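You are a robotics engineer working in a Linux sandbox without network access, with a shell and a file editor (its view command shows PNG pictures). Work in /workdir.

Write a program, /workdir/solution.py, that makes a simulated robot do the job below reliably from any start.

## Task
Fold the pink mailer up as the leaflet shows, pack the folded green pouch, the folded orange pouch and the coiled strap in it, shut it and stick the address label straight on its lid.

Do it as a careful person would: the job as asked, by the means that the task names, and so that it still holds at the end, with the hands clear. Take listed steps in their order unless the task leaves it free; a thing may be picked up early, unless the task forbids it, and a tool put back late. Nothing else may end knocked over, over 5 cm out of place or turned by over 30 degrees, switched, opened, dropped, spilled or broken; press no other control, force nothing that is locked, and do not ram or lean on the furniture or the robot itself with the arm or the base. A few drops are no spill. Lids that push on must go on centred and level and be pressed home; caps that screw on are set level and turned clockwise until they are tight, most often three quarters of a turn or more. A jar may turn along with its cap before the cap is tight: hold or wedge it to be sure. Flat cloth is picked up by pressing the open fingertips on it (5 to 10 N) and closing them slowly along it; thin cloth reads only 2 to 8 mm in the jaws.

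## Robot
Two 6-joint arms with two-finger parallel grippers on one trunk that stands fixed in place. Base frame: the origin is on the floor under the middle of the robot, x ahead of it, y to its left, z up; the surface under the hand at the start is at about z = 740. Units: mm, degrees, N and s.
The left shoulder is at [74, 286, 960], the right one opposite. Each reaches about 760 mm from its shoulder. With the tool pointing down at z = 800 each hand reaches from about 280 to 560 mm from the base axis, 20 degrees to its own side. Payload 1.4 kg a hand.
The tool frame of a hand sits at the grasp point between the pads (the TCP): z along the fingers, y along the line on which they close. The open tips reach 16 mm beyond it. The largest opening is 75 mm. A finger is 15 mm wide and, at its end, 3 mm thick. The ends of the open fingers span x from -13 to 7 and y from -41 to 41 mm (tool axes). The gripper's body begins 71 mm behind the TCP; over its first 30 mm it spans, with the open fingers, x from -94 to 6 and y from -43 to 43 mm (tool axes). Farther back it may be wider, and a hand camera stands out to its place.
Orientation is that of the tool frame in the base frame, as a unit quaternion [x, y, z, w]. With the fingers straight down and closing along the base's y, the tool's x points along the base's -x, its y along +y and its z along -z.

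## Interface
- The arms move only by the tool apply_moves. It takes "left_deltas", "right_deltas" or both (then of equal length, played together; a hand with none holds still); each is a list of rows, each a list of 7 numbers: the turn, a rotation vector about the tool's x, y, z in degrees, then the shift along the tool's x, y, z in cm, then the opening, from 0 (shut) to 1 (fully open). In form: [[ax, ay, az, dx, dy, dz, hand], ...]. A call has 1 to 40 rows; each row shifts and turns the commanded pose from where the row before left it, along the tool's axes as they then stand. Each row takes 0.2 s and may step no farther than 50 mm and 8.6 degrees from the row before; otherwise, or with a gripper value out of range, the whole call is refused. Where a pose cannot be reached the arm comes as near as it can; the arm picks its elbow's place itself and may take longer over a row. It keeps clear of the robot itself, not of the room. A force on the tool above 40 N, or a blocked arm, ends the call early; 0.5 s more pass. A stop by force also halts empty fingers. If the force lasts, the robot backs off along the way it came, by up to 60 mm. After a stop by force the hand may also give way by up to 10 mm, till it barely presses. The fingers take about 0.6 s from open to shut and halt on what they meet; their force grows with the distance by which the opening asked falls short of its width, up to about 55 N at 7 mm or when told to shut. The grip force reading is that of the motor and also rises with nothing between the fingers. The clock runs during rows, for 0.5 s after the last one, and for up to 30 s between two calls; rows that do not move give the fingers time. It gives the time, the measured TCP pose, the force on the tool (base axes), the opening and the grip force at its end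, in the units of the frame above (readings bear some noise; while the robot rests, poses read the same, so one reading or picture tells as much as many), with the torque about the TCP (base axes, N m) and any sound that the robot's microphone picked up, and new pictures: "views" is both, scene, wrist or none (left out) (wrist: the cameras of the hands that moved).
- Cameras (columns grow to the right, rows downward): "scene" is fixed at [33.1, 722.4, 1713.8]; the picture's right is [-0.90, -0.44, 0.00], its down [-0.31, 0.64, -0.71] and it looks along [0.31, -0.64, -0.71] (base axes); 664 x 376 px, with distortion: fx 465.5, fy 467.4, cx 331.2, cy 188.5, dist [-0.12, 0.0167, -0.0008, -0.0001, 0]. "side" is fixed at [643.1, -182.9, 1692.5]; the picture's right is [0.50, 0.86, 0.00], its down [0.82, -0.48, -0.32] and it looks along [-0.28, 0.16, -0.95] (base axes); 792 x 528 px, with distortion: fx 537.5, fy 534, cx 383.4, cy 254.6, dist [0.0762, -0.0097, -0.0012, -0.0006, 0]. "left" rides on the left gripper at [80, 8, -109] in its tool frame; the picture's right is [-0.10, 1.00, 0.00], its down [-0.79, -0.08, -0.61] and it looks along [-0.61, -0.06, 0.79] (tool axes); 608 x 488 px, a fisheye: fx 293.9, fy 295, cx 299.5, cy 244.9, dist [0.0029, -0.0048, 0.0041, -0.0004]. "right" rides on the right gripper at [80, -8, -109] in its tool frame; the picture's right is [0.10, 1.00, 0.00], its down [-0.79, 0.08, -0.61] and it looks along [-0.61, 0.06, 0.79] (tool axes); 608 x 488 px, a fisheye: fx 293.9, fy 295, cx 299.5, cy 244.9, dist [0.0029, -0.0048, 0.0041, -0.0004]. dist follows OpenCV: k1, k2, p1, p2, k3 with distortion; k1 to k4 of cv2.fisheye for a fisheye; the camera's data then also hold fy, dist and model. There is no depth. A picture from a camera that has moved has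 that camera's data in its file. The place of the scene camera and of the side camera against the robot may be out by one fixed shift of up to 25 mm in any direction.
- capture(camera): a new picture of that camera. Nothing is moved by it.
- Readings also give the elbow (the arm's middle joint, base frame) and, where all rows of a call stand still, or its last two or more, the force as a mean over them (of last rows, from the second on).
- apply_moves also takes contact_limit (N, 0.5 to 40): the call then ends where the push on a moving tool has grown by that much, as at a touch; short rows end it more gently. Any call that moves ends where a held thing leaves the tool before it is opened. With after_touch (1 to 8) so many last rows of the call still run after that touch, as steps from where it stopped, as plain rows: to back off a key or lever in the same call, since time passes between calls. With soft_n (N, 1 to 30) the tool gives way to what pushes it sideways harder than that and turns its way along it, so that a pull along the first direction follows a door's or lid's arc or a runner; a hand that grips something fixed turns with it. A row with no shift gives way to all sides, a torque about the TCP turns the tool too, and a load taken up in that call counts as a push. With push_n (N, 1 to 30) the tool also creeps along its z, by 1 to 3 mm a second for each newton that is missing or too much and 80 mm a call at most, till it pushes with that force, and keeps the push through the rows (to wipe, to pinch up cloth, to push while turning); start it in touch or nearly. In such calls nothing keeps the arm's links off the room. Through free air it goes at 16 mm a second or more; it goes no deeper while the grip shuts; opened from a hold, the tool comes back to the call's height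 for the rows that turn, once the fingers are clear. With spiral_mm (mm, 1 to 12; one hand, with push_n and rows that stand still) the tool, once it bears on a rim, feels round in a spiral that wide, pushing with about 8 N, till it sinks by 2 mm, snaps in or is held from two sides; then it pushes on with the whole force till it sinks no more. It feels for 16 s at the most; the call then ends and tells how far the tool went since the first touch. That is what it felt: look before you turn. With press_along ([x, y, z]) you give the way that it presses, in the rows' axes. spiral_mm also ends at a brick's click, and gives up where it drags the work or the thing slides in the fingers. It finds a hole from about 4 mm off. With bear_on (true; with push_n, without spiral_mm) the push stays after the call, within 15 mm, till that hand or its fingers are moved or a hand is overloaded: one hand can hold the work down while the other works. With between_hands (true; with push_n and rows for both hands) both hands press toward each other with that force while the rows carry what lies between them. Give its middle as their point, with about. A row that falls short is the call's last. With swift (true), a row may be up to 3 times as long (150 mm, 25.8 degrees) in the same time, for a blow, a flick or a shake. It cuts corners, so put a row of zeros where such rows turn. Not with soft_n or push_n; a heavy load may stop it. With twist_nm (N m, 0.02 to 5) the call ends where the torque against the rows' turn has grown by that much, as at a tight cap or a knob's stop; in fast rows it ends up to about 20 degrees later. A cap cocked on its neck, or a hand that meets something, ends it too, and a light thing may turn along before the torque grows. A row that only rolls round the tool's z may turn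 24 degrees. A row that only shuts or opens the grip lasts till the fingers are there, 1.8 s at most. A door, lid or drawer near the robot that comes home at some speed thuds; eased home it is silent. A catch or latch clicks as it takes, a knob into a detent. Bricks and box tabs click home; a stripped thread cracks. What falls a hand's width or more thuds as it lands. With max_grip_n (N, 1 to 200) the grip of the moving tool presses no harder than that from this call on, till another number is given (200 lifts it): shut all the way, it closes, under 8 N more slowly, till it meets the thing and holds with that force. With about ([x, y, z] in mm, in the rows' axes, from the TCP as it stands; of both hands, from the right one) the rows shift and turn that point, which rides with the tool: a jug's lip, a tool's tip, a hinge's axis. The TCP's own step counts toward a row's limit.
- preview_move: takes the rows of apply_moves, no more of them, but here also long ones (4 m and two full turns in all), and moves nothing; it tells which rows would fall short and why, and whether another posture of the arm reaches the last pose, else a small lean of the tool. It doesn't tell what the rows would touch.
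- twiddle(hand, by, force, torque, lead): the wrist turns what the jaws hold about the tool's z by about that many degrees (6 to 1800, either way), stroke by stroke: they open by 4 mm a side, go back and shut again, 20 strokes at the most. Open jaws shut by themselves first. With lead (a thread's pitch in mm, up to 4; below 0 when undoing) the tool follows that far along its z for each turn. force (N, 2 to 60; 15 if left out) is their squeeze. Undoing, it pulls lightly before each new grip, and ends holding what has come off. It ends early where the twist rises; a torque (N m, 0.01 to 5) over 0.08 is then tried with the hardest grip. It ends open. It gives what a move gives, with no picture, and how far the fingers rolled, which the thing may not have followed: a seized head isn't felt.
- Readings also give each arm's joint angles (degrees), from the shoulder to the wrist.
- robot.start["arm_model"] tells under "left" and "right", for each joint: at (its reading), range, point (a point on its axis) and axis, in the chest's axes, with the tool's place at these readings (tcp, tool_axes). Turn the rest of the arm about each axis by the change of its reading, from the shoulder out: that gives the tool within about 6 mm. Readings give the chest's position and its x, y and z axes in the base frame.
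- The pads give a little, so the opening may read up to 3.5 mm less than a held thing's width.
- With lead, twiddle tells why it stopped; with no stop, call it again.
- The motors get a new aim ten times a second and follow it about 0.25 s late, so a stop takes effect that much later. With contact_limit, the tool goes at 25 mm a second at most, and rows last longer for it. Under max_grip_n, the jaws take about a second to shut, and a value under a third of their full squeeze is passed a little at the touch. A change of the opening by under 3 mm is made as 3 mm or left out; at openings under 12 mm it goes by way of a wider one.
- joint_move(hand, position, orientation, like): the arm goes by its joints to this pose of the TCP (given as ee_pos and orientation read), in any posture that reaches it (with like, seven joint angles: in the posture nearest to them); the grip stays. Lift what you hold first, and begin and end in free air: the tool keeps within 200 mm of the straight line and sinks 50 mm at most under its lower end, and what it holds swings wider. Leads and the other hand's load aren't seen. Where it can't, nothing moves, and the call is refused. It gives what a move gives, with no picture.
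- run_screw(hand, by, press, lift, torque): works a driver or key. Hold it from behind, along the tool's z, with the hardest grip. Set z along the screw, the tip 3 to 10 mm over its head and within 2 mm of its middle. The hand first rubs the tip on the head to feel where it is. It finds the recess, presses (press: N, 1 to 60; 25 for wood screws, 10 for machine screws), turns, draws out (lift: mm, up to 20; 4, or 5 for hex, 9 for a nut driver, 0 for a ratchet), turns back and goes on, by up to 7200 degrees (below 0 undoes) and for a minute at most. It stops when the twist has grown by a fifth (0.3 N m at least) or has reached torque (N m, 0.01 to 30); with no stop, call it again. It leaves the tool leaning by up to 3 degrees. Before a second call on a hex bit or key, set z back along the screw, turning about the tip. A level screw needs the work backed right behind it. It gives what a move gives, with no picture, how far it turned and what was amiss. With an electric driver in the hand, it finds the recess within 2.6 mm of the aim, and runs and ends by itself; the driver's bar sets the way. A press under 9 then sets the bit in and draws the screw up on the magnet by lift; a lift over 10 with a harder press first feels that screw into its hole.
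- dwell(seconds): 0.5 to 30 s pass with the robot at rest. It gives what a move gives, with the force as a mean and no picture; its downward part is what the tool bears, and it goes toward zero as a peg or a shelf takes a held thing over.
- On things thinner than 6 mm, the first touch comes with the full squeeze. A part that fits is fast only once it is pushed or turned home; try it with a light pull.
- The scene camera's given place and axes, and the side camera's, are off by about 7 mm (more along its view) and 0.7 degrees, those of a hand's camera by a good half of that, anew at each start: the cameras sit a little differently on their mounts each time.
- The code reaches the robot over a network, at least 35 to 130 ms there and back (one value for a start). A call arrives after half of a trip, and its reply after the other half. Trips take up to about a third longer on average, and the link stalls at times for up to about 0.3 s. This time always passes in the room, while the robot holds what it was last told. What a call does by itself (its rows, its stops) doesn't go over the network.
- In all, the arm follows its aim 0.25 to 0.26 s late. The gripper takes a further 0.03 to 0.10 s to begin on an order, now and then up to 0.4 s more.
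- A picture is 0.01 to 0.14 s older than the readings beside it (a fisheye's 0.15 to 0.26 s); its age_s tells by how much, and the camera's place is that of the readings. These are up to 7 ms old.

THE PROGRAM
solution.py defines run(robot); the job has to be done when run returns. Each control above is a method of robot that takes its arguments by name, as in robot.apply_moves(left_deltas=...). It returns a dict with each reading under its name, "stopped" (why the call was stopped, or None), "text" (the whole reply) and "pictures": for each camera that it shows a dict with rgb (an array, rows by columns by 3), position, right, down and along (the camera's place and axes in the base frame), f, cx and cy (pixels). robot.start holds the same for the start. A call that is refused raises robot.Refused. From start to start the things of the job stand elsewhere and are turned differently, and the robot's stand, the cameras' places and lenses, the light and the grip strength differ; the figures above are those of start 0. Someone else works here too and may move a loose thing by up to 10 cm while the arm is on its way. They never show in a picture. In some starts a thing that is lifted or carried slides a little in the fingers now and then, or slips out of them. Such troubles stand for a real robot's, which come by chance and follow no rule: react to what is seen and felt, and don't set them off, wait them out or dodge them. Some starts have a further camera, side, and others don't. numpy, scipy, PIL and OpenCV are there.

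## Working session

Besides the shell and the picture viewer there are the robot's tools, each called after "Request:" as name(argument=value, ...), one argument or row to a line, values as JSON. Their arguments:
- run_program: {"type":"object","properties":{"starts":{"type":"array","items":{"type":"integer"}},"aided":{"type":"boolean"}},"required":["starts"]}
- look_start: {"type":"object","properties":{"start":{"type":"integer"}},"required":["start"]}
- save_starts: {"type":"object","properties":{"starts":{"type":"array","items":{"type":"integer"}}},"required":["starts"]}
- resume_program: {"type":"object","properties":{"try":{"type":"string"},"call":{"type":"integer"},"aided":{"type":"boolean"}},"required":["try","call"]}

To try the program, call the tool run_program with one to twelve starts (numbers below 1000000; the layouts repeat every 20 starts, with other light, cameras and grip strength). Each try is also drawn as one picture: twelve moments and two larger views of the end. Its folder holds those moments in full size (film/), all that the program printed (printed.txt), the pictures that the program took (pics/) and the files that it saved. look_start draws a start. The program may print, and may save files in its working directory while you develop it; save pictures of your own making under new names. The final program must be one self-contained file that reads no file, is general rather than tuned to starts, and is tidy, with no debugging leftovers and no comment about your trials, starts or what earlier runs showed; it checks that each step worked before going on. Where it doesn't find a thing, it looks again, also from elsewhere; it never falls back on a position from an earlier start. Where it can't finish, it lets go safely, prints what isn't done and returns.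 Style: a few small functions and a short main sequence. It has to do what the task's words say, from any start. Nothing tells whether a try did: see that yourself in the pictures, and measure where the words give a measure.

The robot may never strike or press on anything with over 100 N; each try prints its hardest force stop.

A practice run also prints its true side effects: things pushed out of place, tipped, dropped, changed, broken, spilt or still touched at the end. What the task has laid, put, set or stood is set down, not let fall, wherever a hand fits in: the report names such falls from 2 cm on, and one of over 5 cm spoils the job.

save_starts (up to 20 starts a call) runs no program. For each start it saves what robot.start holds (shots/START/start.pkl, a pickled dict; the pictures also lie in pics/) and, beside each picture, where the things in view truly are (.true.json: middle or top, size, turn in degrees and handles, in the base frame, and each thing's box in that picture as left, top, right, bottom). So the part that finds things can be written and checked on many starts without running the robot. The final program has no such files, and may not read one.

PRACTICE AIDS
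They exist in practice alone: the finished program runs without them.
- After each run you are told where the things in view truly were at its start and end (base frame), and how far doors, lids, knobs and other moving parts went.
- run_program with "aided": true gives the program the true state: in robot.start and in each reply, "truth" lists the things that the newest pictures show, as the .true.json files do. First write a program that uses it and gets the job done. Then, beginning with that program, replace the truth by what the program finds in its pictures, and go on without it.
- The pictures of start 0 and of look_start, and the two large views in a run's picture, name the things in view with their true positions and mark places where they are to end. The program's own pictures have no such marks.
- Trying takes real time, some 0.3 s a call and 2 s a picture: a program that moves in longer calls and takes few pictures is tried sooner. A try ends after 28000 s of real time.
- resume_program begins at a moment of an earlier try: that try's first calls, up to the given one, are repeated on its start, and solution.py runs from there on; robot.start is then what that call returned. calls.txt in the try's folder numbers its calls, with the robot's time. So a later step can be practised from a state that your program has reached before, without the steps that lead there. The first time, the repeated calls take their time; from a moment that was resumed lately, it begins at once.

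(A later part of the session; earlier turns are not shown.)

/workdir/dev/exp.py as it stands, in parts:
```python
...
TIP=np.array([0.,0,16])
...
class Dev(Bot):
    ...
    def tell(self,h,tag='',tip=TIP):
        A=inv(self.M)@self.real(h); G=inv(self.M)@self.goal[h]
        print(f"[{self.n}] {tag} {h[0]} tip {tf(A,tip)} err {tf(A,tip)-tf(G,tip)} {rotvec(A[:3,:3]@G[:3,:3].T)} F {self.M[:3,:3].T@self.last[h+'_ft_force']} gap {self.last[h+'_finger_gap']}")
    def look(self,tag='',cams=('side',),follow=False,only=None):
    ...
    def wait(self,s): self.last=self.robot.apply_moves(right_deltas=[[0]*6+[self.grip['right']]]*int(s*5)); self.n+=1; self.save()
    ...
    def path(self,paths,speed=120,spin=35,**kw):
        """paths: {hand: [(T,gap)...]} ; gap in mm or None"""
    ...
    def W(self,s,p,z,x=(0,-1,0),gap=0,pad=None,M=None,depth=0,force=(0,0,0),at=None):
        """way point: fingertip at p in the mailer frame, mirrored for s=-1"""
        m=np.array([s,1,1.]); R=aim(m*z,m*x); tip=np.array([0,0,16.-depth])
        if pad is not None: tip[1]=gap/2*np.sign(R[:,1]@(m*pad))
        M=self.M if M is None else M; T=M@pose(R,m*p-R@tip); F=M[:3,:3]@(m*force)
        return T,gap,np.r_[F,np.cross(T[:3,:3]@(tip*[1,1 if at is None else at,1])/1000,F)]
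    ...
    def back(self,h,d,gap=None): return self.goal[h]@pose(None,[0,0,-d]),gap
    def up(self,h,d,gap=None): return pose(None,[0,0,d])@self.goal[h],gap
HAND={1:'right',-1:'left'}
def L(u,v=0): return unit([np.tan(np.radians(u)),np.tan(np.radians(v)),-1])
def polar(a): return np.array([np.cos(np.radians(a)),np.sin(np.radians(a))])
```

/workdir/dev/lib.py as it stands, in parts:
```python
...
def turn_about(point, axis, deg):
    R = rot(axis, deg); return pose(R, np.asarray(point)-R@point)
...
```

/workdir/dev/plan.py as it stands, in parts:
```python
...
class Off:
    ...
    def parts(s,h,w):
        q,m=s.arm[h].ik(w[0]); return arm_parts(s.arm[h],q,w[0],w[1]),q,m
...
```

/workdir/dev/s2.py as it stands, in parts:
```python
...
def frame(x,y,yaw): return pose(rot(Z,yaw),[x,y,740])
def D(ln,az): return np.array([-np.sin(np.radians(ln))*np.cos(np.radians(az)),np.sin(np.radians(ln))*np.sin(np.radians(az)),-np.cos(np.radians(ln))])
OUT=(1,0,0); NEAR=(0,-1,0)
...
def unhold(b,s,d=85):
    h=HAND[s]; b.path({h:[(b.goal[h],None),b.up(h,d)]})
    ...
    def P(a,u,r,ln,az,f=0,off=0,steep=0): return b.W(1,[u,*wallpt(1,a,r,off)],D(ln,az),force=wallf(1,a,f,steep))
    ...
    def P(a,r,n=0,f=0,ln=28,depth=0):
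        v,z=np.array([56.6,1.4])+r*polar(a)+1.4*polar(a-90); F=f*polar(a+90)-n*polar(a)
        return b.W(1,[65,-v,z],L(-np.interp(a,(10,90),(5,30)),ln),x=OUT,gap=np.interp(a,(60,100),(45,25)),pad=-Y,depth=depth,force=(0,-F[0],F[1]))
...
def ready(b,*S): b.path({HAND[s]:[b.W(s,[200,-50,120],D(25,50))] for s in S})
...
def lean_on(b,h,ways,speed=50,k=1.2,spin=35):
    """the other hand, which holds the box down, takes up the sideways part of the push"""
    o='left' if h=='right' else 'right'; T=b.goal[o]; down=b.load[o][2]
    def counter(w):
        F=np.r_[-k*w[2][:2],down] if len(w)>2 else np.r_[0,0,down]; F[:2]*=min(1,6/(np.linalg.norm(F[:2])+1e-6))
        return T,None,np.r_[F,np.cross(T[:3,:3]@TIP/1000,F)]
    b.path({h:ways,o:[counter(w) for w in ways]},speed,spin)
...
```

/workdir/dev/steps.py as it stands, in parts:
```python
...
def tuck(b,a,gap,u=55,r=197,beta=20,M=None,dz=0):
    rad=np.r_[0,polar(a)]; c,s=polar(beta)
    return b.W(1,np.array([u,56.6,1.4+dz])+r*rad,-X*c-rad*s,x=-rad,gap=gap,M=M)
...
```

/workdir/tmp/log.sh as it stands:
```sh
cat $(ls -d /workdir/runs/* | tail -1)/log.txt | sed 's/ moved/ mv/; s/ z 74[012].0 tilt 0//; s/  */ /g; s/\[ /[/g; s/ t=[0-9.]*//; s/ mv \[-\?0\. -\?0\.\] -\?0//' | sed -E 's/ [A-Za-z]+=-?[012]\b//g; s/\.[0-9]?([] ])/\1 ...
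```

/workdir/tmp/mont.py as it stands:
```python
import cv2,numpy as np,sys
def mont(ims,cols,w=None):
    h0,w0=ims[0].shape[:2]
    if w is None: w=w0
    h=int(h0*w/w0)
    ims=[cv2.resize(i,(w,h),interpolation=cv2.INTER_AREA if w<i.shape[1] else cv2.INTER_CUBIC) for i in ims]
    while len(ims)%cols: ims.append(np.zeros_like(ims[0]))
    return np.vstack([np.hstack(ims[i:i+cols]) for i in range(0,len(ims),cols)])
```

```bash
cd /workdir
cat >> dev/s2.py <<'EOF'
def grab(b,s,F=12,v=-25,fw=43):
    h=HAND[s]; G=lambda z,g,f=0:b.W(s,[92.3,v,z],L(0,fw),gap=g,force=(0,0,-f))
    b.path({h:[G(95,36),G(45,36)]}); b.path({h:[G(45,0)]*4+[G(45,0,F)]},max_grip_n=200); b.tell(h,'grab')
def ungrab(b,s):
    h=HAND[s]; b.path({h:[(b.goal[h],None),(b.goal[h],36),b.back(h,45)]})
def lidframe(lid): return turn_about([0,56.6,62.1],X,lid)
def wingway(b,s,e,off=5,f=0,hgt=54,r=38,lid=None):
    c,n=polar(e); rad=np.array([c,-n,0]); tan=np.array([-n,-c,0]); F=lidframe(c*f*4 if lid is None else lid)
    p=tf(F,np.array([85,56.6,62.1+hgt])+r*rad-off*tan)
    return b.W(s,p,D(np.interp(e,(0,150),(52,56)),np.interp(e,(-20,0,70,160),(0,8,45,85))),force=f*tan)
def wing(b,s,peak=160):
    h=HAND[s]; E=lambda *a,**kw:wingway(b,s,*a,**kw)
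    b.path({h:[E(90,90,r=60),E(0,16,r=95),E(0,16)]})
    for A in(range(0,81,10),range(90,peak+1,10)): lean_on(b,h,[E(e,5,min(2.8,e/8)) for e in A],70,1); b.tell(h); b.look('wing',(h,))
    b.wait(3); b.look('held',(h,))
    lean_on(b,h,[E(e) for e in (135,110,85,65)]+[E(60,30,r=80)],90); b.look('rest',(h,),True)
def tuckway(b,t,lid=0,al=20,u=30,r=32,gap=0,m=0,back=0):
    F=lidframe(lid)@turn_about([0,56.6,171.9],X,t); R=F[:3,:3]
    T,g,w=b.W(1,tf(F,[u,56.6,171.9+r+back]),R@L(-al),x=R@X,gap=gap,force=(0,m/.11,0))
    w[3:]+=b.M[:3,0]*m+np.cross((tf(b.M@F,[u,56.6,171.9])-tf(T,TIP))/1000,w[:3])
    return T,g,w
EOF
cat > tmp/p2.py <<'EOF'
import sys; sys.path.insert(0,'/workdir/dev')
from plan import *
from s2 import *
for x in(405,437):
  o=Off(x,10,-88)
  for al in(-15,0,20,40,60):
    out=[]
    for t,lid in((0,0),(30,0),(60,0),(90,-10),(110,-15),(125,-15),(140,-15)):
        H,q,m=o.parts('right',tuckway(o,t,lid,al)); out.append(f"{m:.0f}/{min(V[:,0].min() for k,V in H.items() if k!='fore'):.0f}")
    print(x,al,*out)
EOF
python tmp/p2.py
```

```text
405 -15 -99/384 17/292 31/229 19/238 -3/257 -36/261 -46/282
405 0 -99/384 38/284 44/219 35/228 -5/243 -33/248 -46/270
405 20 4/384 59/285 44/222 20/229 -12/242 -35/249 -46/270
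405 40 29/386 56/297 34/242 11/251 -16/263 -35/269 -45/288
405 60 32/389 43/320 32/279 8/291 -13/304 -29/307 -38/322
437 -15 -99/414 12/322 33/259 22/271 3/290 -28/292 -38/313
437 0 -99/415 36/314 46/250 36/260 -1/275 -27/280 -39/301
437 20 -99/416 57/315 49/253 23/261 -8/274 -29/280 -40/301
437 40 21/418 54/328 40/273 15/283 -11/295 -29/300 -39/319
437 60 32/420 41/351 39/310 12/323 -7/335 -23/339 -33/354
```

```bash
cd /workdir && cat >> dev/s2.py <<'EOF'
def tuck(b,lid0=0):
    h='right'; K=lambda *a,**k:tuckway(b,*a,al=12,u=40,**k)
    b.path({h:[K(45,lid0-15,gap=60,back=75),K(25,lid0-3,gap=60,back=45),K(20,lid0,gap=60)]}); b.look('over',(h,))
    b.path({h:[K(20,lid0)]*5},max_grip_n=15); b.tell(h)
    for A in(((40,-3),(65,-8)),((90,-16),(112,-24))): lean_on(b,h,[K(t,l,m=.19) for t,l in A],100,1,30); b.tell(h); b.look('tuck',(h,))
    b.wait(3); lean_on(b,h,[K(85,-10,m=.08),K(65,-3),K(65,-3,gap=40),K(65,-3,gap=40,back=45)],100,1,30); b.look('rest',(h,),True)
EOF
cat > solution.py <<'EOF'
import sys; sys.path.insert(0,'/workdir/dev')
from s2 import *
@safe
def run(robot):
    b=Dev(robot,('062_start1',211)); A=b.ang; A.update(back=89,front=89,Lbear=90,Rbear=90,Lfear=90,Rfear=90,Lout=90,Ltop=90,Linn=90,Rout=90,Rtop=90,Rinn=90)
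    unhold(b,-1); ready(b,1,-1); grab(b,1); wing(b,-1); A.update(Lwing=90); ungrab(b,1); ready(b,1,-1)
    grab(b,-1); wing(b,1); A.update(Rwing=90); tuck(b)
EOF
python dev/dry.py 1 2>&1 | cut -c1-200
```

```text
   HIT 212 rows 7 l:front/body+4@1 ARMS/body|body+13@6
   DRY 212 rows 7 {'arms': (23, 5)}
   HIT 215 rows 8 r:Rtop/fin+1-3@1 r:Rinn/fin+1-3@1 r:Rfear/fin+1-1@1 r:Rout/fin-1-4@1
   HIT 217 rows 9 r:Rtop/fin+1-3@1 r:Rinn/fin+1-3@1 r:Rfear/fin+1-1@1 r:Rout/fin-1-4@1
   HIT 219 rows 8 r:Rtop/fin+1-3@1 r:Rinn/fin+1-3@1 r:Rfear/fin+1-1@1 r:Rout/fin-1-4@1
   HIT 223 rows 12 r:Rtop/fin+1-3@1 r:Rinn/fin+1-3@1 r:Rfear/fin+1-1@1 r:Rout/fin-1-4@1
   HIT 225 rows 7 r:Rtop/fin+1-3@1 r:Rinn/fin+1-3@1 r:Rfear/fin+1-1@1 r:Rout/fin-1-4@1
   HIT 228 rows 8 l:Lout/fin+1-4@1 l:Ltop/fin+1-3@1 l:Lfear/fin+1-1@1 l:Linn/fin-1-3@1
   HIT 230 rows 9 l:Lout/fin+1-4@1 l:Ltop/fin+1-3@1 l:Lfear/fin+1-1@1 l:Linn/fin-1-3@1
   HIT 232 rows 8 l:Lout/fin+1-4@1 l:Ltop/fin+1-3@1 l:Lfear/fin+1-1@1 l:Linn/fin-1-3@1
   HIT 236 rows 12 l:Lout/fin+1-4@1 l:Ltop/fin+1-3@1 l:Lfear/fin+1-1@1 l:Linn/fin-1-3@1
   HIT 241 rows 7 l:Lout/fin+1-4@1 l:Ltop/fin+1-3@1 l:Lfear/fin+1-1@1 l:Linn/fin-1-3@1 ARMS/wrist|body-1@6
   HIT 243 rows 6 l:Lout/fin+1-4@1 l:Ltop/fin+1-3@1 l:Lfear/fin+1-1@1 l:Linn/fin-1-3@1 ARMS/wrist|body-1@1
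   HIT 246 rows 10 l:Lout/fin+1-4@1 l:Ltop/fin+1-3@1 l:Lfear/fin+1-1@1 l:Linn/fin-1-3@1 ARMS/wrist|body-1@4
   DRY 246 rows 10 {'arms': (16, 2)}
  ?? margin 242 right 5.161584441334497 [ 47.4  43.3 127.8 -82.8 123.7 -85.3] 1
dry done 247
```

```bash
cd /workdir && cat >> dev/s2.py <<'EOF'
def grab(b,s,F=12):
    h=HAND[s]; G=lambda z,g,f=0:b.W(s,[58,-56.6,z],L(-30,0),x=OUT,gap=g,force=(0,0,-f))
    b.path({h:[G(95,30),G(42,30)]}); b.path({h:[G(42,0)]*4+[G(42,0,F)]},max_grip_n=200); b.tell(h,'grab')
EOF
python dev/dry.py 1 2>&1 | cut -c1-200 | sed 's/[lr]:front[^ ]*//' | grep -v 'rows [0-9]* *$'
```

```text
   HIT 212 rows 7  ARMS/body|body+13@6
   DRY 212 rows 7 {'arms': (23, 5)}
   HIT 241 rows 7  ARMS/wrist|fin-1+9@6
   HIT 243 rows 6  ARMS/body|body-1@1
   DRY 243 rows 6 {'arms': (24, 5)}
   DRY 245 rows 15 {'arms': (24, 0)}
   HIT 246 rows 10  ARMS/body|body-1@1
  ?? margin 242 right 5.161584441334469 [ 47.4  43.3 127.8 -82.8 123.7 -85.3] 1
dry done 247
```

```bash
cd /workdir && sed -i 's/G=lambda z,g,f=0:b.W(s,\[58,-56.6,z\],L(-30,0)/G=lambda z,g,f=0:b.W(s,[56,-56.6,z],L(-40,0)/; s/tuckway(b,\*a,al=12,u=40,\*\*k)/tuckway(b,*a,al=20,u=58,**k)/; s/((90,-16),(112,-24))/((88,-16),(108,-26))/' dev/s2.py; python dev/dry.py 1 2>&1 | cut -c1-200 | sed 's/[lr]:front[^ ]*//' | grep -v 'rows [0-9]* *$'
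```

```text
   HIT 212 rows 7  ARMS/body|body+13@6
   DRY 212 rows 7 {'arms': (23, 5)}
   HIT 243 rows 5  r:Rwing/fin+1-2@4
dry done 247
```

Request:
resume_program(
  try="062_start1",
  call=211,
  aided=true,
)

```text
start 1: the program ran to its end; ended at 476 s after 36 calls; force stops 0; side effects: post box front is still touched; picture: runs/063_start1/film.png
truly, at the start (base frame, mm): pink mailer middle [390.0, 30.0, 741.0], turned -79.0 degrees; folded green pouch middle [590.0, -368.0, 749.0], turned -75.0 degrees; pink mailer inside top [394.0, 31.0, 743.0], turned -79.0 degrees; folded orange pouch middle [447.0, -394.0, 749.0], turned 95.0 degrees; coiled strap middle [584.0, -140.0, 749.0], turned -96.0 degrees; address label middle [617.0, 230.0, 815.0], turned -74.0 degrees; pink mailer left inner wall middle [353.0, 220.0, 741.0], turned to 0.0 degrees (shut 90.0, open 0.0); pink mailer left wall top middle [359.0, 188.0, 741.0], turned to 0.0 degrees (shut 90.0, open 0.0); pink mailer left outer wall middle [366.0, 154.0, 741.0], turned to -0.0 degrees (shut 90.0, open 0.0); pink mailer left front ear middle [283.0, 129.0, 741.0], turned to -0.0 degrees (shut 90.0, open 0.0); pink mailer left back ear middle [452.0, 162.0, 741.0], turned to 0.0 degrees (shut 90.0, open 0.0); pink mailer left lid wing middle [539.0, 168.0, 741.0], turned to 0.0 degrees (shut 90.0, open 0.0)
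truly, at the end (base frame, mm): pink mailer middle [438.0, 14.0, 742.0], turned -85.0 degrees; folded green pouch middle [590.0, -368.0, 749.0], turned -75.0 degrees; pink mailer inside top [442.0, 14.0, 743.0], turned -85.0 degrees; folded orange pouch middle [447.0, -394.0, 749.0], turned 95.0 degrees; coiled strap middle [484.0, -491.0, 749.0], turned -134.0 degrees; address label middle [617.0, 230.0, 815.0], turned -74.0 degrees; pink mailer left wall top middle [430.0, 106.0, 803.0], turned to 88.2 degrees (shut 90.0, open 0.0); pink mailer left inner wall middle [431.0, 102.0, 773.0], turned to 91.1 degrees (shut 90.0, open 0.0); pink mailer left outer wall middle [430.0, 109.0, 772.0], turned to 89.5 degrees (shut 90.0, open 0.0); pink mailer front wall middle [382.0, 9.0, 772.0], turned to 90.2 degrees (shut 90.0, open 0.0); pink mailer tuck flap middle [483.0, 18.0, 928.0], turned to 58.2 degrees (shut 90.0, open 0.0); pink mailer right lid wing middle [485.0, -66.0, 860.0], turned to 92.8 degrees (shut 90.0, open 0.0); pink mailer left lid wing middle [471.0, 100.0, 860.0], turned to 94.5 degrees (shut 90.0, open 0.0); pink mailer back wall middle [495.0, 19.0, 772.0], turned to 89.2 degrees (shut 90.0, open 0.0); pink mailer lid middle [500.0, 19.0, 857.0], turned to -4.0 degrees (shut 90.0, open 0.0); pink mailer right wall top middle [446.0, -79.0, 803.0], turned to 90.1 degrees (shut 90.0, open 0.0)
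truly, parts that move: pink mailer left inner wall turns from 90 (shut) to 0 (open) degrees: 0 at the start, 0 to 91.1 on the way, 91.1 at the end; pink mailer left wall top turns from 90 (shut) to 0 (open) degrees: 0 at the start, 0 to 88.3 on the way, 88.2 at the end; pink mailer left outer wall turns from 90 (shut) to 0 (open) degrees: -0 at the start, -0 to 89.6 on the way, 89.5 at the end; pink mailer left front ear turns from 90 (shut) to 0 (open) degrees: -0 at the start, -0 to 89.5 on the way, 89.5 at the end; pink mailer left back ear turns from 90 (shut) to 0 (open) degrees: 0 at the start, 0 to 89.5 on the way, 89.5 at the end; pink mailer left lid wing turns from 90 (shut) to 0 (open) degrees: 0 at the start, 0 to 165.1 on the way, 94.5 at the end; pink mailer right wall top turns from 90 (shut) to 0 (open) degrees: 70.7 at the start, 70.1 to 98.8 on the way, 90.1 at the end; pink mailer right inner wall turns from 90 (shut) to 0 (open) degrees: 22.2 at the start, 22.2 to 110 on the way, 89.2 at the end
```

```bash
cd /workdir && sh tmp/log.sh | sed -E 's/ [LR](bear|fear|inn|out|top)=(8[89]|9[01])//g; s/ [fb]wall=(8[89]|90)//g'; python tmp/show.py last all 0-999 5 380
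```

```text
[215] grab r tip [59 -58 39] err [3 -2 -2] [-0 -0 -0] F [-3 2 11] gap 2.6
[217] l tip [-95 17 114] err [0 -0 -0] [-0 0 -0] F [-1 1 -1] gap 0.0
[218] wing mv [-0 -2 ] 1 z 743 tilt 1 | fwall=91 Lwing=79
[219] l tip [-49 55 127] err [1 6 9] [1 -1 0] F [-2 -4 1] gap 0.0
[220] wing | Lwing=164 lid=-7
[222] held | Lwing=165 lid=-7
[224] rest | Lwing=94
[228] grab l tip [-60 -55 41] err [-4 0 -0] [0 1 0] F [-0 0 15] gap 2.6
[230] r tip [93 15 113] err [-2 -3 -1] [-0 0 1] F [0 4 -1] gap 0.0
[231] wing mv [1 -1] 0 z 742 tilt 1 | fwall=91 Rwing=81
[232] r tip [48 54 126] err [-2 5 8] [1 1 -0] F [3 -5 0] gap 0.0
[233] wing mv [1 0] 1 | lid=-6 Rwing=161
[235] held mv [1 0] 1 | lid=-6 Rwing=161
[237] rest mv [1 0] 1 | Lwing=94 Rwing=93
[239] over | Lwing=94 Rwing=93
[240] r tip [57 42 203] err [-0 -2 1] [-0 0 -0] F [0 -0 1] gap 2.6
[241] r tip [58 45 190] err [0 0 2] [-0 0 -0 ] F [0 -1 2 ] gap 2.6
[242] tuck | Lwing=94 lid=-4 Rwing=93 tuck=62
[243] r tip [59 70 168] err [1 -2 3] [0 -0 -0] F [2 -5 4] gap 2.6
[244] tuck | lid=-16 Rwing=93 tuck=103
[247] rest | Lwing=94 lid=-4 Rwing=93 tuck=58
/workdir/runs/063_start1 12
```

View /workdir/tmp/o.png

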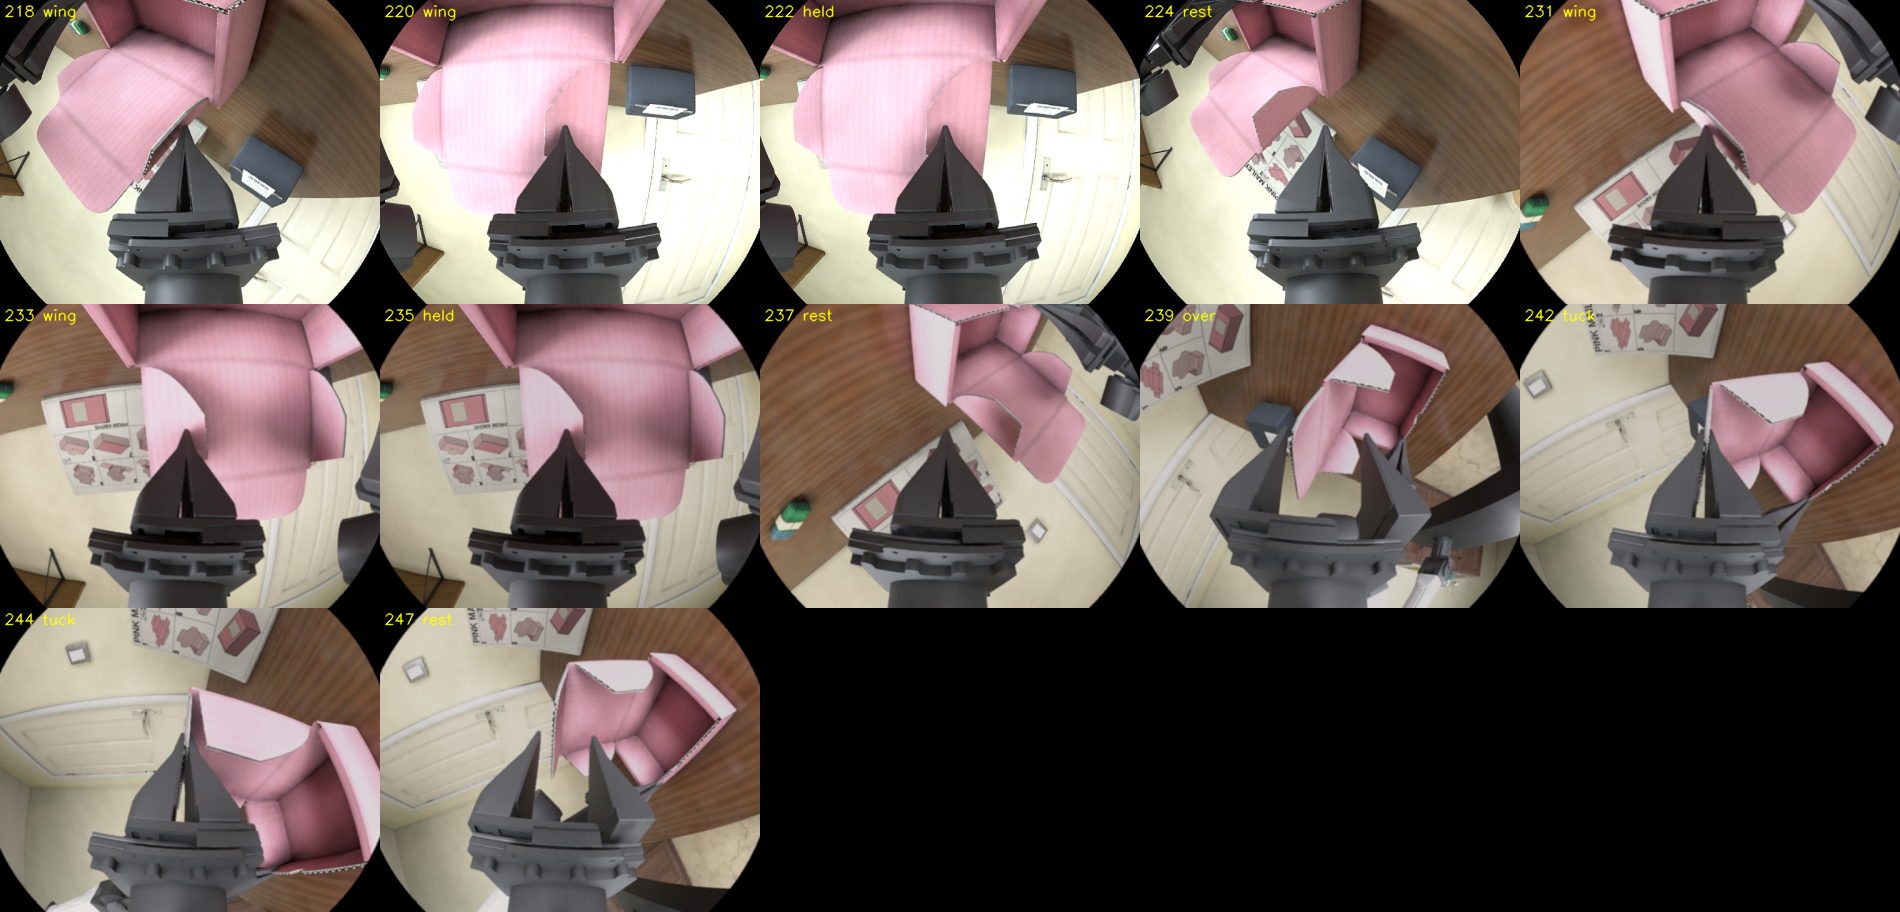

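```bash
cd /workdir; cat >> dev/s2.py <<'EOF'
def ell(a): return polar(a+90)
def corner(lid): return np.array([56.6,62.1])+109.8*ell(lid)
def wedge(b,lid,t,dA,dB,F=3,u=10,al=18,off=2.5):
    C=corner(lid); A=C-dA*ell(lid)+off*polar(lid); B=C+dB*ell(lid+t)+off*polar(lid+t); d=A-B; fw=np.degrees(np.arctan2(d[1],d[0]))
    R=rot(X,fw); return b.W(1,[u,*(A+B)/2],R@L(-al),x=R@X,gap=np.linalg.norm(d),force=(0,0,-F))
def nose(b,lid,t,F,fw,off=2.5,r=15,u=10,al=18,gap=26,tilt=0):
    B=corner(lid)+r*ell(lid+t)+off*polar(lid+t); R=rot(X,fw)
    return b.W(1,[u,*B],R@L(-al),x=R@X,gap=gap,pad=-Y,force=(0,-F*np.sin(np.radians(tilt)),-F*np.cos(np.radians(tilt))))
def shut(b,lid=-4,t=58):
    h='right'; N=lambda *a,**k:nose(b,*a,**k); G=lambda *a,**k:wedge(b,*a,**k)
    b.path({h:[N(lid,t,0,25,50,r=30),N(lid,t,0,22,12)]})
    b.path({h:[N(lid,t,0,22),N(lid+3,t+3,4,21,tilt=10),N(10,t+6,5,18,tilt=8),N(20,t+8,4.5,14,tilt=3)]},30); b.tell(h); b.look('20',(h,),True)
    b.path({h:[N(30,t+8,3.5,9),N(40,t+8,2.8,4),N(50,t+8,2.4,0)]},40); b.tell(h); b.look('50',(h,),True)
    b.path({h:[G(55,70,17,17,2.4),G(56,80,26,26,2.4),G(56,92,34,34,2.4)]},30); b.tell(h); b.look('92',(h,),True)
    b.path({h:[G(56,105,35,35,2.4),G(57,118,35,33,2.4)]},30); b.tell(h); b.look('118',(h,),True)
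    b.path({h:[G(64,118,35,31,2.4),G(70,114,35,28,2.4)]},30); b.tell(h); b.look('in',(h,),True)
EOF
cat > solution.py <<'EOF'
import sys; sys.path.insert(0,'/workdir/dev')
from s2 import *
@safe
def run(robot):
    b=Dev(robot,('063_start1',247)); A=b.ang; A.update(back=89,front=89,Lbear=90,Rbear=90,Lfear=90,Rfear=90,Lout=90,Ltop=90,Linn=90,Rout=90,Rtop=90,Rinn=90,Lwing=93,Rwing=93,tuck=58)
    ungrab(b,-1); ready(b,-1); shut(b)
EOF
cat > tmp/lg.sh <<'EOF'
sh /workdir/tmp/log.sh $1 | sed -E 's/ [LR](bear|fear|inn|out|top)=(8[89]|9[01])//g; s/ [fb]wall=(8[89]|9[01])//g'
EOF
python dev/dry.py 1 2>&1 | cut -c1-200
```

```text
   HIT 248 rows 7 l:front/fin-1-3@1
   HIT 251 rows 12 r:tuck/fin+1-3@7
   HIT 253 rows 9 r:tuck/fin-1-6@1
   HIT 255 rows 6 r:tuck/body-2@1
dry done 260
```

Request:
resume_program(
  try="063_start1",
  call=247,
  aided=true,
)

```text
start 1: the program ran to its end; ended at 494 s after 13 calls; force stops 0; side effects: post box lid is still touched; post box flap is still touched; picture: runs/064_start1/film.png
truly, at the start (base frame, mm): pink mailer middle [390.0, 30.0, 741.0], turned -79.0 degrees; folded green pouch middle [590.0, -368.0, 749.0], turned -75.0 degrees; pink mailer inside top [394.0, 31.0, 743.0], turned -79.0 degrees; folded orange pouch middle [447.0, -394.0, 749.0], turned 95.0 degrees; coiled strap middle [584.0, -140.0, 749.0], turned -96.0 degrees; address label middle [617.0, 230.0, 815.0], turned -74.0 degrees; pink mailer left inner wall middle [353.0, 220.0, 741.0], turned to 0.0 degrees (shut 90.0, open 0.0); pink mailer left wall top middle [359.0, 188.0, 741.0], turned to 0.0 degrees (shut 90.0, open 0.0); pink mailer left outer wall middle [366.0, 154.0, 741.0], turned to -0.0 degrees (shut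 90.0, open 0.0); pink mailer left front ear middle [283.0, 129.0, 741.0], turned to -0.0 degrees (shut 90.0, open 0.0); pink mailer left back ear middle [452.0, 162.0, 741.0], turned to 0.0 degrees (shut 90.0, open 0.0); pink mailer left lid wing middle [539.0, 168.0, 741.0], turned to 0.0 degrees (shut 90.0, open 0.0)
truly, at the end (base frame, mm): pink mailer middle [462.0, 16.0, 741.0], turned -83.0 degrees; folded green pouch middle [590.0, -368.0, 749.0], turned -75.0 degrees; pink mailer inside top [466.0, 16.0, 743.0], turned -83.0 degrees; folded orange pouch middle [447.0, -394.0, 749.0], turned 95.0 degrees; coiled strap middle [484.0, -491.0, 749.0], turned -134.0 degrees; address label middle [617.0, 230.0, 815.0], turned -74.0 degrees; pink mailer tuck flap middle [394.0, 7.0, 800.0], turned to 66.2 degrees (shut 90.0, open 0.0); pink mailer front wall middle [406.0, 9.0, 772.0], turned to 90.2 degrees (shut 90.0, open 0.0); pink mailer lid middle [463.0, 16.0, 812.0], turned to 78.3 degrees (shut 90.0, open 0.0); pink mailer right lid wing middle [469.0, -67.0, 791.0], turned to 92.7 degrees (shut 90.0, open 0.0); pink mailer right front ear middle [442.0, -80.0, 771.0], turned to 89.5 degrees (shut 90.0, open 0.0); pink mailer right wall top middle [474.0, -76.0, 803.0], turned to 90.1 degrees (shut 90.0, open 0.0); pink mailer right inner wall middle [473.0, -72.0, 773.0], turned to 89.2 degrees (shut 90.0, open 0.0); pink mailer right outer wall middle [474.0, -79.0, 772.0], turned to 89.6 degrees (shut 90.0, open 0.0); pink mailer left lid wing middle [447.0, 98.0, 791.0], turned to 94.4 degrees (shut 90.0, open 0.0); pink mailer back wall middle [517.0, 23.0, 772.0], turned to 91.3 degrees (shut 90.0, open 0.0)
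truly, parts that move: pink mailer left inner wall turns from 90 (shut) to 0 (open) degrees: 0 at the start, 0 to 91.1 on the way, 91.1 at the end; pink mailer left wall top turns from 90 (shut) to 0 (open) degrees: 0 at the start, 0 to 88.2 on the way, 88.2 at the end; pink mailer left outer wall turns from 90 (shut) to 0 (open) degrees: -0 at the start, -0 to 89.6 on the way, 89.6 at the end; pink mailer left front ear turns from 90 (shut) to 0 (open) degrees: -0 at the start, -0 to -0 on the way, -0 at the end; pink mailer left back ear turns from 90 (shut) to 0 (open) degrees: 0 at the start, 0 to 0 on the way, 0 at the end; pink mailer left lid wing turns from 90 (shut) to 0 (open) degrees: 0 at the start, 0 to 165.1 on the way, 94.4 at the end; pink mailer right wall top turns from 90 (shut) to 0 (open) degrees: 90.2 at the start, 90.1 to 90.2 on the way, 90.1 at the end; pink mailer right front ear turns from 90 (shut) to 0 (open) degrees: 89.5 at the start, 89.5 to 89.5 on the way, 89.5 at the end
```

```bash
cd /workdir && sh tmp/lg.sh; python tmp/show.py last all 0-999 5 380
```

```text
[251] r tip [8 16 168] err [-1 -0 -3] [-0 0 0] F [-1 1 5] gap 25.9
[252] 20 mv [-1 -0] -1 | Lwing=94 lid=18 Rwing=93 tuck=80
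[253] r tip [9 -28 128] err [-0 0 -0] [0 -0 0] F [-0 1 1] gap 25.9
[254] 50 | Lwing=94 lid=49 Rwing=93 tuck=67
[255] r tip [13 -40 92] err [3 -11 -8] [-3 -1 0] F [-1 0 1] gap 51.4
[256] 92 mv [0 2 ] 0 | Lwing=94 lid=65 Rwing=93 tuck=65
[257] r tip [16 -33 84] err [6 -10 -12] [-3 -1 -0] F [-3 2 0] gap 39.6
[258] 118 mv [0 12 ] 2 | Lwing=94 lid=72 Rwing=93 tuck=70
[259] r tip [14 -39 71] err [4 -9 -9] [-2 -0 0 ] F [-0 1 1] gap 40.0
[260] in mv [0 11 ] 1 | Lwing=94 lid=78 Rwing=93 tuck=66
/workdir/runs/064_start1 5
```

View /workdir/tmp/o.png

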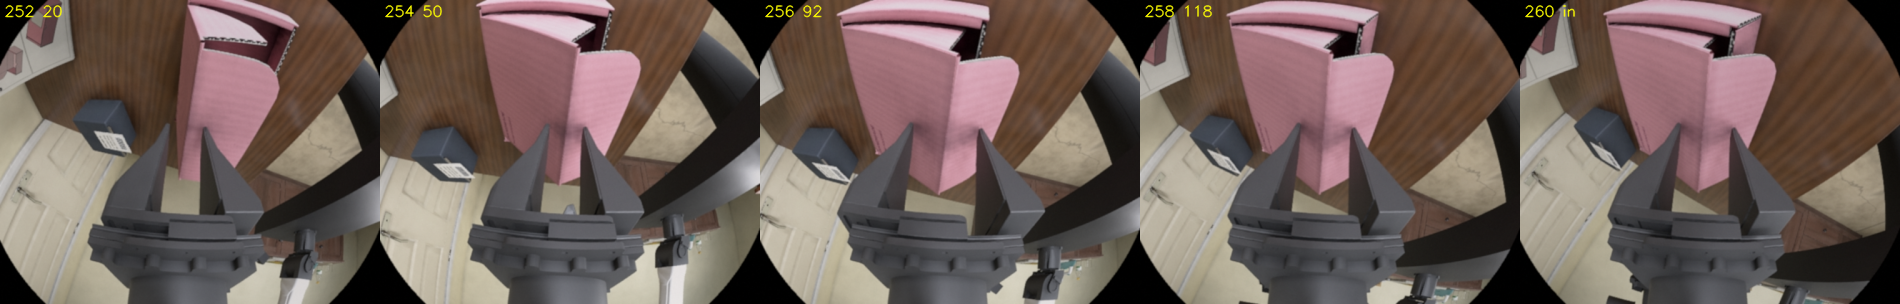

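```bash
cd /workdir && cat >> dev/s2.py <<'EOF'
def lower(b,lid=-4,t=58):
    h='right'; N=lambda *a,**k:nose(b,*a,**k,gap=0)
    b.path({h:[N(lid,t,0,25,50,r=30),N(lid,t,0,22,12)]})
    b.path({h:[N(lid,t,0,22),N(lid+3,t+3,4,21,tilt=10),N(10,t+8,5,18,tilt=8),N(20,t+14,4.5,14,tilt=3),N(30,t+12,3.5,10),N(40,t+9,2.8,8),N(50,t+7,2.4,8,r=13),N(65,t+5,2.2,8,r=11,tilt=-5),N(78,t+3,2.2,8,r=9,tilt=-8)],},40); b.tell(h); b.wait(2); b.look('down',(h,),True)
    b.path({h:[N(l,t,0,10) for l in(65,50,40)]+[N(40,t,0,15,35,r=30)]},60); b.look('rest',(h,),True)
def tuck_in(b,lid=46,t=58):
    h='right'; N=lambda l,t,f,off=2.5,r=36:nose(b,l,t,f,np.interp(l+t,(100,180),(20,55)),off,r,u=10,al=20,gap=0,tilt=90-l-t)
    S=lambda z,f=0:b.W(-1,[-10,81,z],L(-25,0),x=OUT,force=(0,0,-f))
    b.path({'left':[b.W(-1,[90,70,130],L(-25,10),x=OUT),S(70),S(10)]}); b.path({'left':[S(0),S(0,12)]},30); b.tell('left')
    b.path({h:[N(lid,t,0,14)]})
    b.path({h:[N(lid,t,0)]+[N(lid+(a-t)/9,a,(a-t)*.08) for a in range(70,101,10)]},40); b.tell(h); b.look('100',(h,),True)
    b.path({h:[N(53,114,4.3),N(58,114,4.3)]},30); b.tell(h); b.look('114',(h,),True)
    b.path({h:[N(64,112,4.2,r=34),N(69,110,4,r=32)]},30); b.tell(h); b.look('in',(h,),True)
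    b.path({h:[N(69,102,0,r=32),N(69,100,0,20,r=25)]},30); b.look('free',(h,),True)
def lidtop(b,lid,f,off=1.5,d=95,u=10):
    return b.W(1,[u,*(np.array([56.6,62.1])+d*ell(lid)+off*polar(lid))],L(-20,8),x=OUT,force=(0,0,-f))
def home(b):
    h='right'; P=lambda *a,**k:lidtop(b,*a,**k)
    b.path({h:[b.up(h,45),P(68,0,25),P(68,0)]}); b.path({h:[P(75,2),P(90,4)]},30); b.tell(h); b.look('4N',(h,))
    b.path({h:[P(90,14)]},30); b.tell(h); b.wait(3); b.look('14N',(h,))
    b.path({h:[P(90,0),P(90,0,60)]}); unhold(b,-1); b.look('rest',(h,),True); b.wait(6); b.look('later',(h,),True)
EOF
cat > solution.py <<'EOF'
import sys; sys.path.insert(0,'/workdir/dev')
from s2 import *
@safe
def run(robot):
    b=Dev(robot,('063_start1',247)); A=b.ang; A.update(back=89,front=89,Lbear=90,Rbear=90,Lfear=90,Rfear=90,Lout=90,Ltop=90,Linn=90,Rout=90,Rtop=90,Rinn=90,Lwing=93,Rwing=93,tuck=58)
    b.path({'right':[b.W(1,[120,-60,230],L(-25,40),x=OUT)]})
    G=frame(402,10,-90); b.path({'left':[(b.goal['left'],None),(G@inv(b.M)@b.goal['left'],None)]},50); b.M=G
    ungrab(b,-1); ready(b,-1); b.look('moved',('left',),True); lower(b); A.update(lid=46); tuck_in(b,b.now.get('lid',46)); A.update(lid=88,tuck=90); home(b)
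EOF
python dev/dry.py 1 2>&1 | cut -c1-200
```

```text
   HIT 249 rows 8 l:front/fin+1-4@4
   HIT 254 rows 27 r:tuck/fin-1-5@7
   HIT 259 rows 22 ARMS/fore|body-1@21 l:back/fin-1-2@21 l:lid/body-3@21
   DRY 259 rows 22 {'arms': (15, 21)}
   HIT 260 rows 6 l:back/fin-1-5@1 l:lid/body-8@1 l:Lwing/cam+8@1 ARMS/fore|body-1@1
   DRY 260 rows 6 {'arms': (15, 0)}
   HIT 262 rows 8 r:tuck/fin-1-6@7
   HIT 264 rows 4 r:tuck/fin-1-9@1
   DRY 268 rows 6 {'right bar': (23, 5)}
   HIT 270 rows 10 ARMS/fore|body+5@7
   DRY 270 rows 10 {'arms': (-3, 8)}
   DRY 271 rows 7 {'arms': (12, 0)}
   HIT 276 rows 8 ARMS/fore|body+3@7
   DRY 276 rows 8 {'arms': (7, 7)}
   HIT 277 rows 8 l:back/fin-1-5@1 l:lid/fin-1-5@1 ARMS/fore|body+3@1
   DRY 277 rows 8 {'arms': (8, 0)}
dry done 280
```

```bash
cd /workdir && cat >> dev/s2.py <<'EOF'
def tuck_over(b,t0=58,peak=155):
    h='right'; N=lambda l,t,f,off=3.5,r=40:nose(b,l,t,f,np.interp(l+t,(60,150),(25,62)),off,r,u=35,al=22,gap=0,tilt=90-l-t)
    b.path({h:[N(-4,t0,0,30,50),N(-4,t0,0,12)]})
    lean_on(b,h,[N(np.interp(a,(58,80,100,150),(-4,5,3,-13)),a,min(4.6,(a-t0)*.09)) for a in np.linspace(t0,peak,11)],50,1); b.tell(h); b.wait(3); b.look('peak',(h,))
    lean_on(b,h,[N(-6,130,1),N(-4,105,0),N(-4,85,0),N(-4,80,0,20)],70); b.look('rest',(h,),True)
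def shut(b,lid=-4,t=90):
    h='right'; N=lambda *a,**k:nose(b,*a,gap=30,r=12,**k); G=lambda *a,**k:wedge(b,*a,**k)
    b.path({h:[N(lid,t,0,22,15)]})
    b.path({h:[N(lid,t,0,22),N(lid+3,t+4,5,21,tilt=14),N(10,t+10,5,17,tilt=10),N(20,t+8,4.3,11,tilt=3)]},30); b.tell(h); b.look('20',(h,),True)
    b.path({h:[N(30,t+5,3.2,5),G(42,t+3,20,20,2.4),G(50,t+3,20,20,2)]},40); b.tell(h); b.look('50',(h,),True)
    b.path({h:[G(50,t,34,34,1,off=4),G(50,t,36,36,1.5)]},30); b.tell(h); b.look('deep',(h,),True)
    b.path({h:[G(52,105,36,36,1.8),G(54,118,36,36,1.8)]},30); b.tell(h); b.look('118',(h,),True)
    b.path({h:[G(62,118,35,33,2.2),G(69,114,35,29,2.2)]},30); b.tell(h); b.look('in',(h,),True)
def home(b):
    h='right'; P=lambda *a,**k:lidtop(b,*a,**k)
    T,g,w=wedge(b,69,100,35,29,2.2); C=corner(69)-35*ell(69)
    A=lambda l,f,fw,off=2.5,g=60:b.W(1,[10,*(corner(l)-33*ell(l)+off*polar(l))],rot(X,fw)@L(-18),x=OUT,gap=g,pad=Y,force=(0,0,-f))
    b.path({h:[A(69,2.5,25),A(72,2.7,5),A(76,2.7,-5,g=30),A(80,3,0,g=0),A(90,4,5,g=0)]},30); b.tell(h); b.look('4N',(h,))
    b.path({h:[A(90,14,5,g=0)]},30); b.tell(h); b.wait(3); b.look('14N',(h,))
    b.path({h:[A(90,0,5,g=0),A(90,0,5,60,0)]}); b.look('rest',(h,),True); b.wait(6); b.look('later',(h,),True)
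EOF
cat > solution.py <<'EOF'
import sys; sys.path.insert(0,'/workdir/dev')
from s2 import *
@safe
def run(robot):
    b=Dev(robot,('063_start1',247)); A=b.ang; A.update(back=89,front=89,Lbear=90,Rbear=90,Lfear=90,Rfear=90,Lout=90,Ltop=90,Linn=90,Rout=90,Rtop=90,Rinn=90,Lwing=93,Rwing=93,tuck=150)
    b.path({'right':[b.W(1,[120,-60,230],L(-25,40),x=OUT)]})
    G=frame(402,10,-90); b.path({'left':[(b.goal['left'],None),(G@inv(b.M)@b.goal['left'],None)]},50); b.M=G; b.look('moved',('right',),True)
    tuck_over(b); ungrab(b,-1); ready(b,-1); A.update(lid=70,tuck=110); shut(b,b.now.get('lid',0),b.now.get('tuck',90)); A.update(lid=90,tuck=90); home(b)
EOF
python dev/dry.py 1 2>&1 | cut -c1-200
```

```text
   HIT 249 rows 8 l:front/fin+1-4@4
   HIT 252 rows 13 l:front/fin-1-3@1 ARMS/fin-1|body+7@12
   HIT 255 rows 8 l:front/fin-1-3@1
dry done 278
```

Request:
resume_program(
  try="063_start1",
  call=247,
  aided=true,
)

```text
start 1: the program ran to its end; ended at 525 s after 31 calls; force stops 0; side effects: post box flap is still touched; picture: runs/065_start1/film.png
truly, at the start (base frame, mm): pink mailer middle [390.0, 30.0, 741.0], turned -79.0 degrees; folded green pouch middle [590.0, -368.0, 749.0], turned -75.0 degrees; pink mailer inside top [394.0, 31.0, 743.0], turned -79.0 degrees; folded orange pouch middle [447.0, -394.0, 749.0], turned 95.0 degrees; coiled strap middle [584.0, -140.0, 749.0], turned -96.0 degrees; address label middle [617.0, 230.0, 815.0], turned -74.0 degrees; pink mailer left inner wall middle [353.0, 220.0, 741.0], turned to 0.0 degrees (shut 90.0, open 0.0); pink mailer left wall top middle [359.0, 188.0, 741.0], turned to 0.0 degrees (shut 90.0, open 0.0); pink mailer left outer wall middle [366.0, 154.0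, 741.0], turned to -0.0 degrees (shut 90.0, open 0.0); pink mailer left front ear middle [283.0, 129.0, 741.0], turned to -0.0 degrees (shut 90.0, open 0.0); pink mailer left back ear middle [452.0, 162.0, 741.0], turned to 0.0 degrees (shut 90.0, open 0.0); pink mailer left lid wing middle [539.0, 168.0, 741.0], turned to 0.0 degrees (shut 90.0, open 0.0)
truly, at the end (base frame, mm): pink mailer middle [419.0, 11.0, 741.0], turned -90.0 degrees; folded green pouch middle [590.0, -368.0, 749.0], turned -75.0 degrees; pink mailer inside top [423.0, 11.0, 743.0], turned -90.0 degrees; folded orange pouch middle [447.0, -394.0, 749.0], turned 95.0 degrees; coiled strap middle [484.0, -491.0, 749.0], turned -134.0 degrees; address label middle [617.0, 230.0, 815.0], turned -74.0 degrees; pink mailer tuck flap middle [359.0, 11.0, 845.0], turned to 66.4 degrees (shut 90.0, open 0.0); pink mailer lid middle [428.0, 11.0, 831.0], turned to 57.2 degrees (shut 90.0, open 0.0); pink mailer right lid wing middle [415.0, -72.0, 813.0], turned to 92.7 degrees (shut 90.0, open 0.0); pink mailer front wall middle [363.0, 11.0, 772.0], turned to 90.7 degrees (shut 90.0, open 0.0); pink mailer right wall top middle [419.0, -82.0, 803.0], turned to 90.1 degrees (shut 90.0, open 0.0); pink mailer left lid wing middle [415.0, 94.0, 813.0], turned to 94.3 degrees (shut 90.0, open 0.0); pink mailer right inner wall middle [419.0, -78.0, 773.0], turned to 89.3 degrees (shut 90.0, open 0.0); pink mailer right outer wall middle [419.0, -85.0, 772.0], turned to 89.6 degrees (shut 90.0, open 0.0); pink mailer left wall top middle [419.0, 104.0, 803.0], turned to 88.1 degrees (shut 90.0, open 0.0); pink mailer back wall middle [475.0, 11.0, 772.0], turned to 91.1 degrees (shut 90.0, open 0.0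)
truly, parts that move: pink mailer left inner wall turns from 90 (shut) to 0 (open) degrees: 0 at the start, 0 to 91.1 on the way, 91.1 at the end; pink mailer left wall top turns from 90 (shut) to 0 (open) degrees: 0 at the start, 0 to 88.2 on the way, 88.1 at the end; pink mailer left outer wall turns from 90 (shut) to 0 (open) degrees: -0 at the start, -0 to 89.6 on the way, 89.6 at the end; pink mailer left front ear turns from 90 (shut) to 0 (open) degrees: -0 at the start, -0 to 89.5 on the way, 89.5 at the end; pink mailer left back ear turns from 90 (shut) to 0 (open) degrees: 0 at the start, 0 to 89.5 on the way, 89.5 at the end; pink mailer left lid wing turns from 90 (shut) to 0 (open) degrees: 0 at the start, 0 to 94.5 on the way, 94.3 at the end; pink mailer front wall turns from 90 (shut) to 0 (open) degrees: 90.2 at the start, 89.3 to 91.3 on the way, 90.7 at the end; pink mailer tuck flap turns from 90 (shut) to 0 (open) degrees: 58.2 at the start, 47 to 142.7 on the way, 66.4 at the end
```

```bash
cd /workdir && sh tmp/lg.sh; python tmp/show.py last all 0-999 6 320
```

```text
[250] mv moved [1 4] 0 | Lwing=94 lid=-4 Rwing=93 tuck=58
[252] r tip [37 59 148] err [2 5 9 ] [1 0 -1 ] F [1 -3 2] gap 0.0
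[254] peak mv [0 -2] 0 | lid=-12 Rwing=93 tuck=143
[256] rest mv [0 -1] -1 | Lwing=94 Rwing=93 tuck=82
[260] r tip [12 18 157] err [2 -3 -8] [-0 -1 0] F [-0 -0 1] gap 30.0
[261] 20 mv [0 -2] 0 | Lwing=94 lid=11 Rwing=93 tuck=110
[262] r tip [8 -26 121] err [-1 1 0] [-0 0 0] F [-2 2 2] gap 32.9
[263] 50 mv [-0 -4 ] 0 | Lwing=94 lid=45 Rwing=93 tuck=101
[264] r tip [10 -22 116 ] err [0 4 5] [0 0 0] F [3 -2 2] gap 56.2
[265] deep mv [0 -1] 0 | Lwing=94 lid=41 Rwing=93 tuck=93
[266] r tip [11 -24 95] err [1 -3 -4] [-1 -0 0 ] F [-2 2 2] gap 39.6
[267] 118 mv [0 -2] 0 | Lwing=94 lid=56 Rwing=93 tuck=118
[268] r tip [10 -28 84] err [0 1 2] [-0 -0 0] F [0 -0 2] gap 39.6
[269] in mv [-0 1] 0 | Lwing=94 lid=64 Rwing=93 tuck=117
[270] r tip [12 -33 68] err [2 -13 3] [-3 -0 0] F [-1 0 10] gap 25.9
[271] 4N mv [-0 8 ] 0 | Lwing=94 lid=86 Rwing=93 tuck=58
[272] r tip [13 -37 65 ] err [3 -17 0] [-3 -0 0] F [-0 -2 17] gap 14.1
[274] 14N mv [-0 10 ] 0 | Lwing=94 lid=86 Rwing=93 tuck=47
[276] rest mv [-1 22 ] 1 | Lwing=94 lid=57 Rwing=93 tuck=66
[278] later | Lwing=94 lid=57 Rwing=93 tuck=66
/workdir/runs/065_start1 12
```

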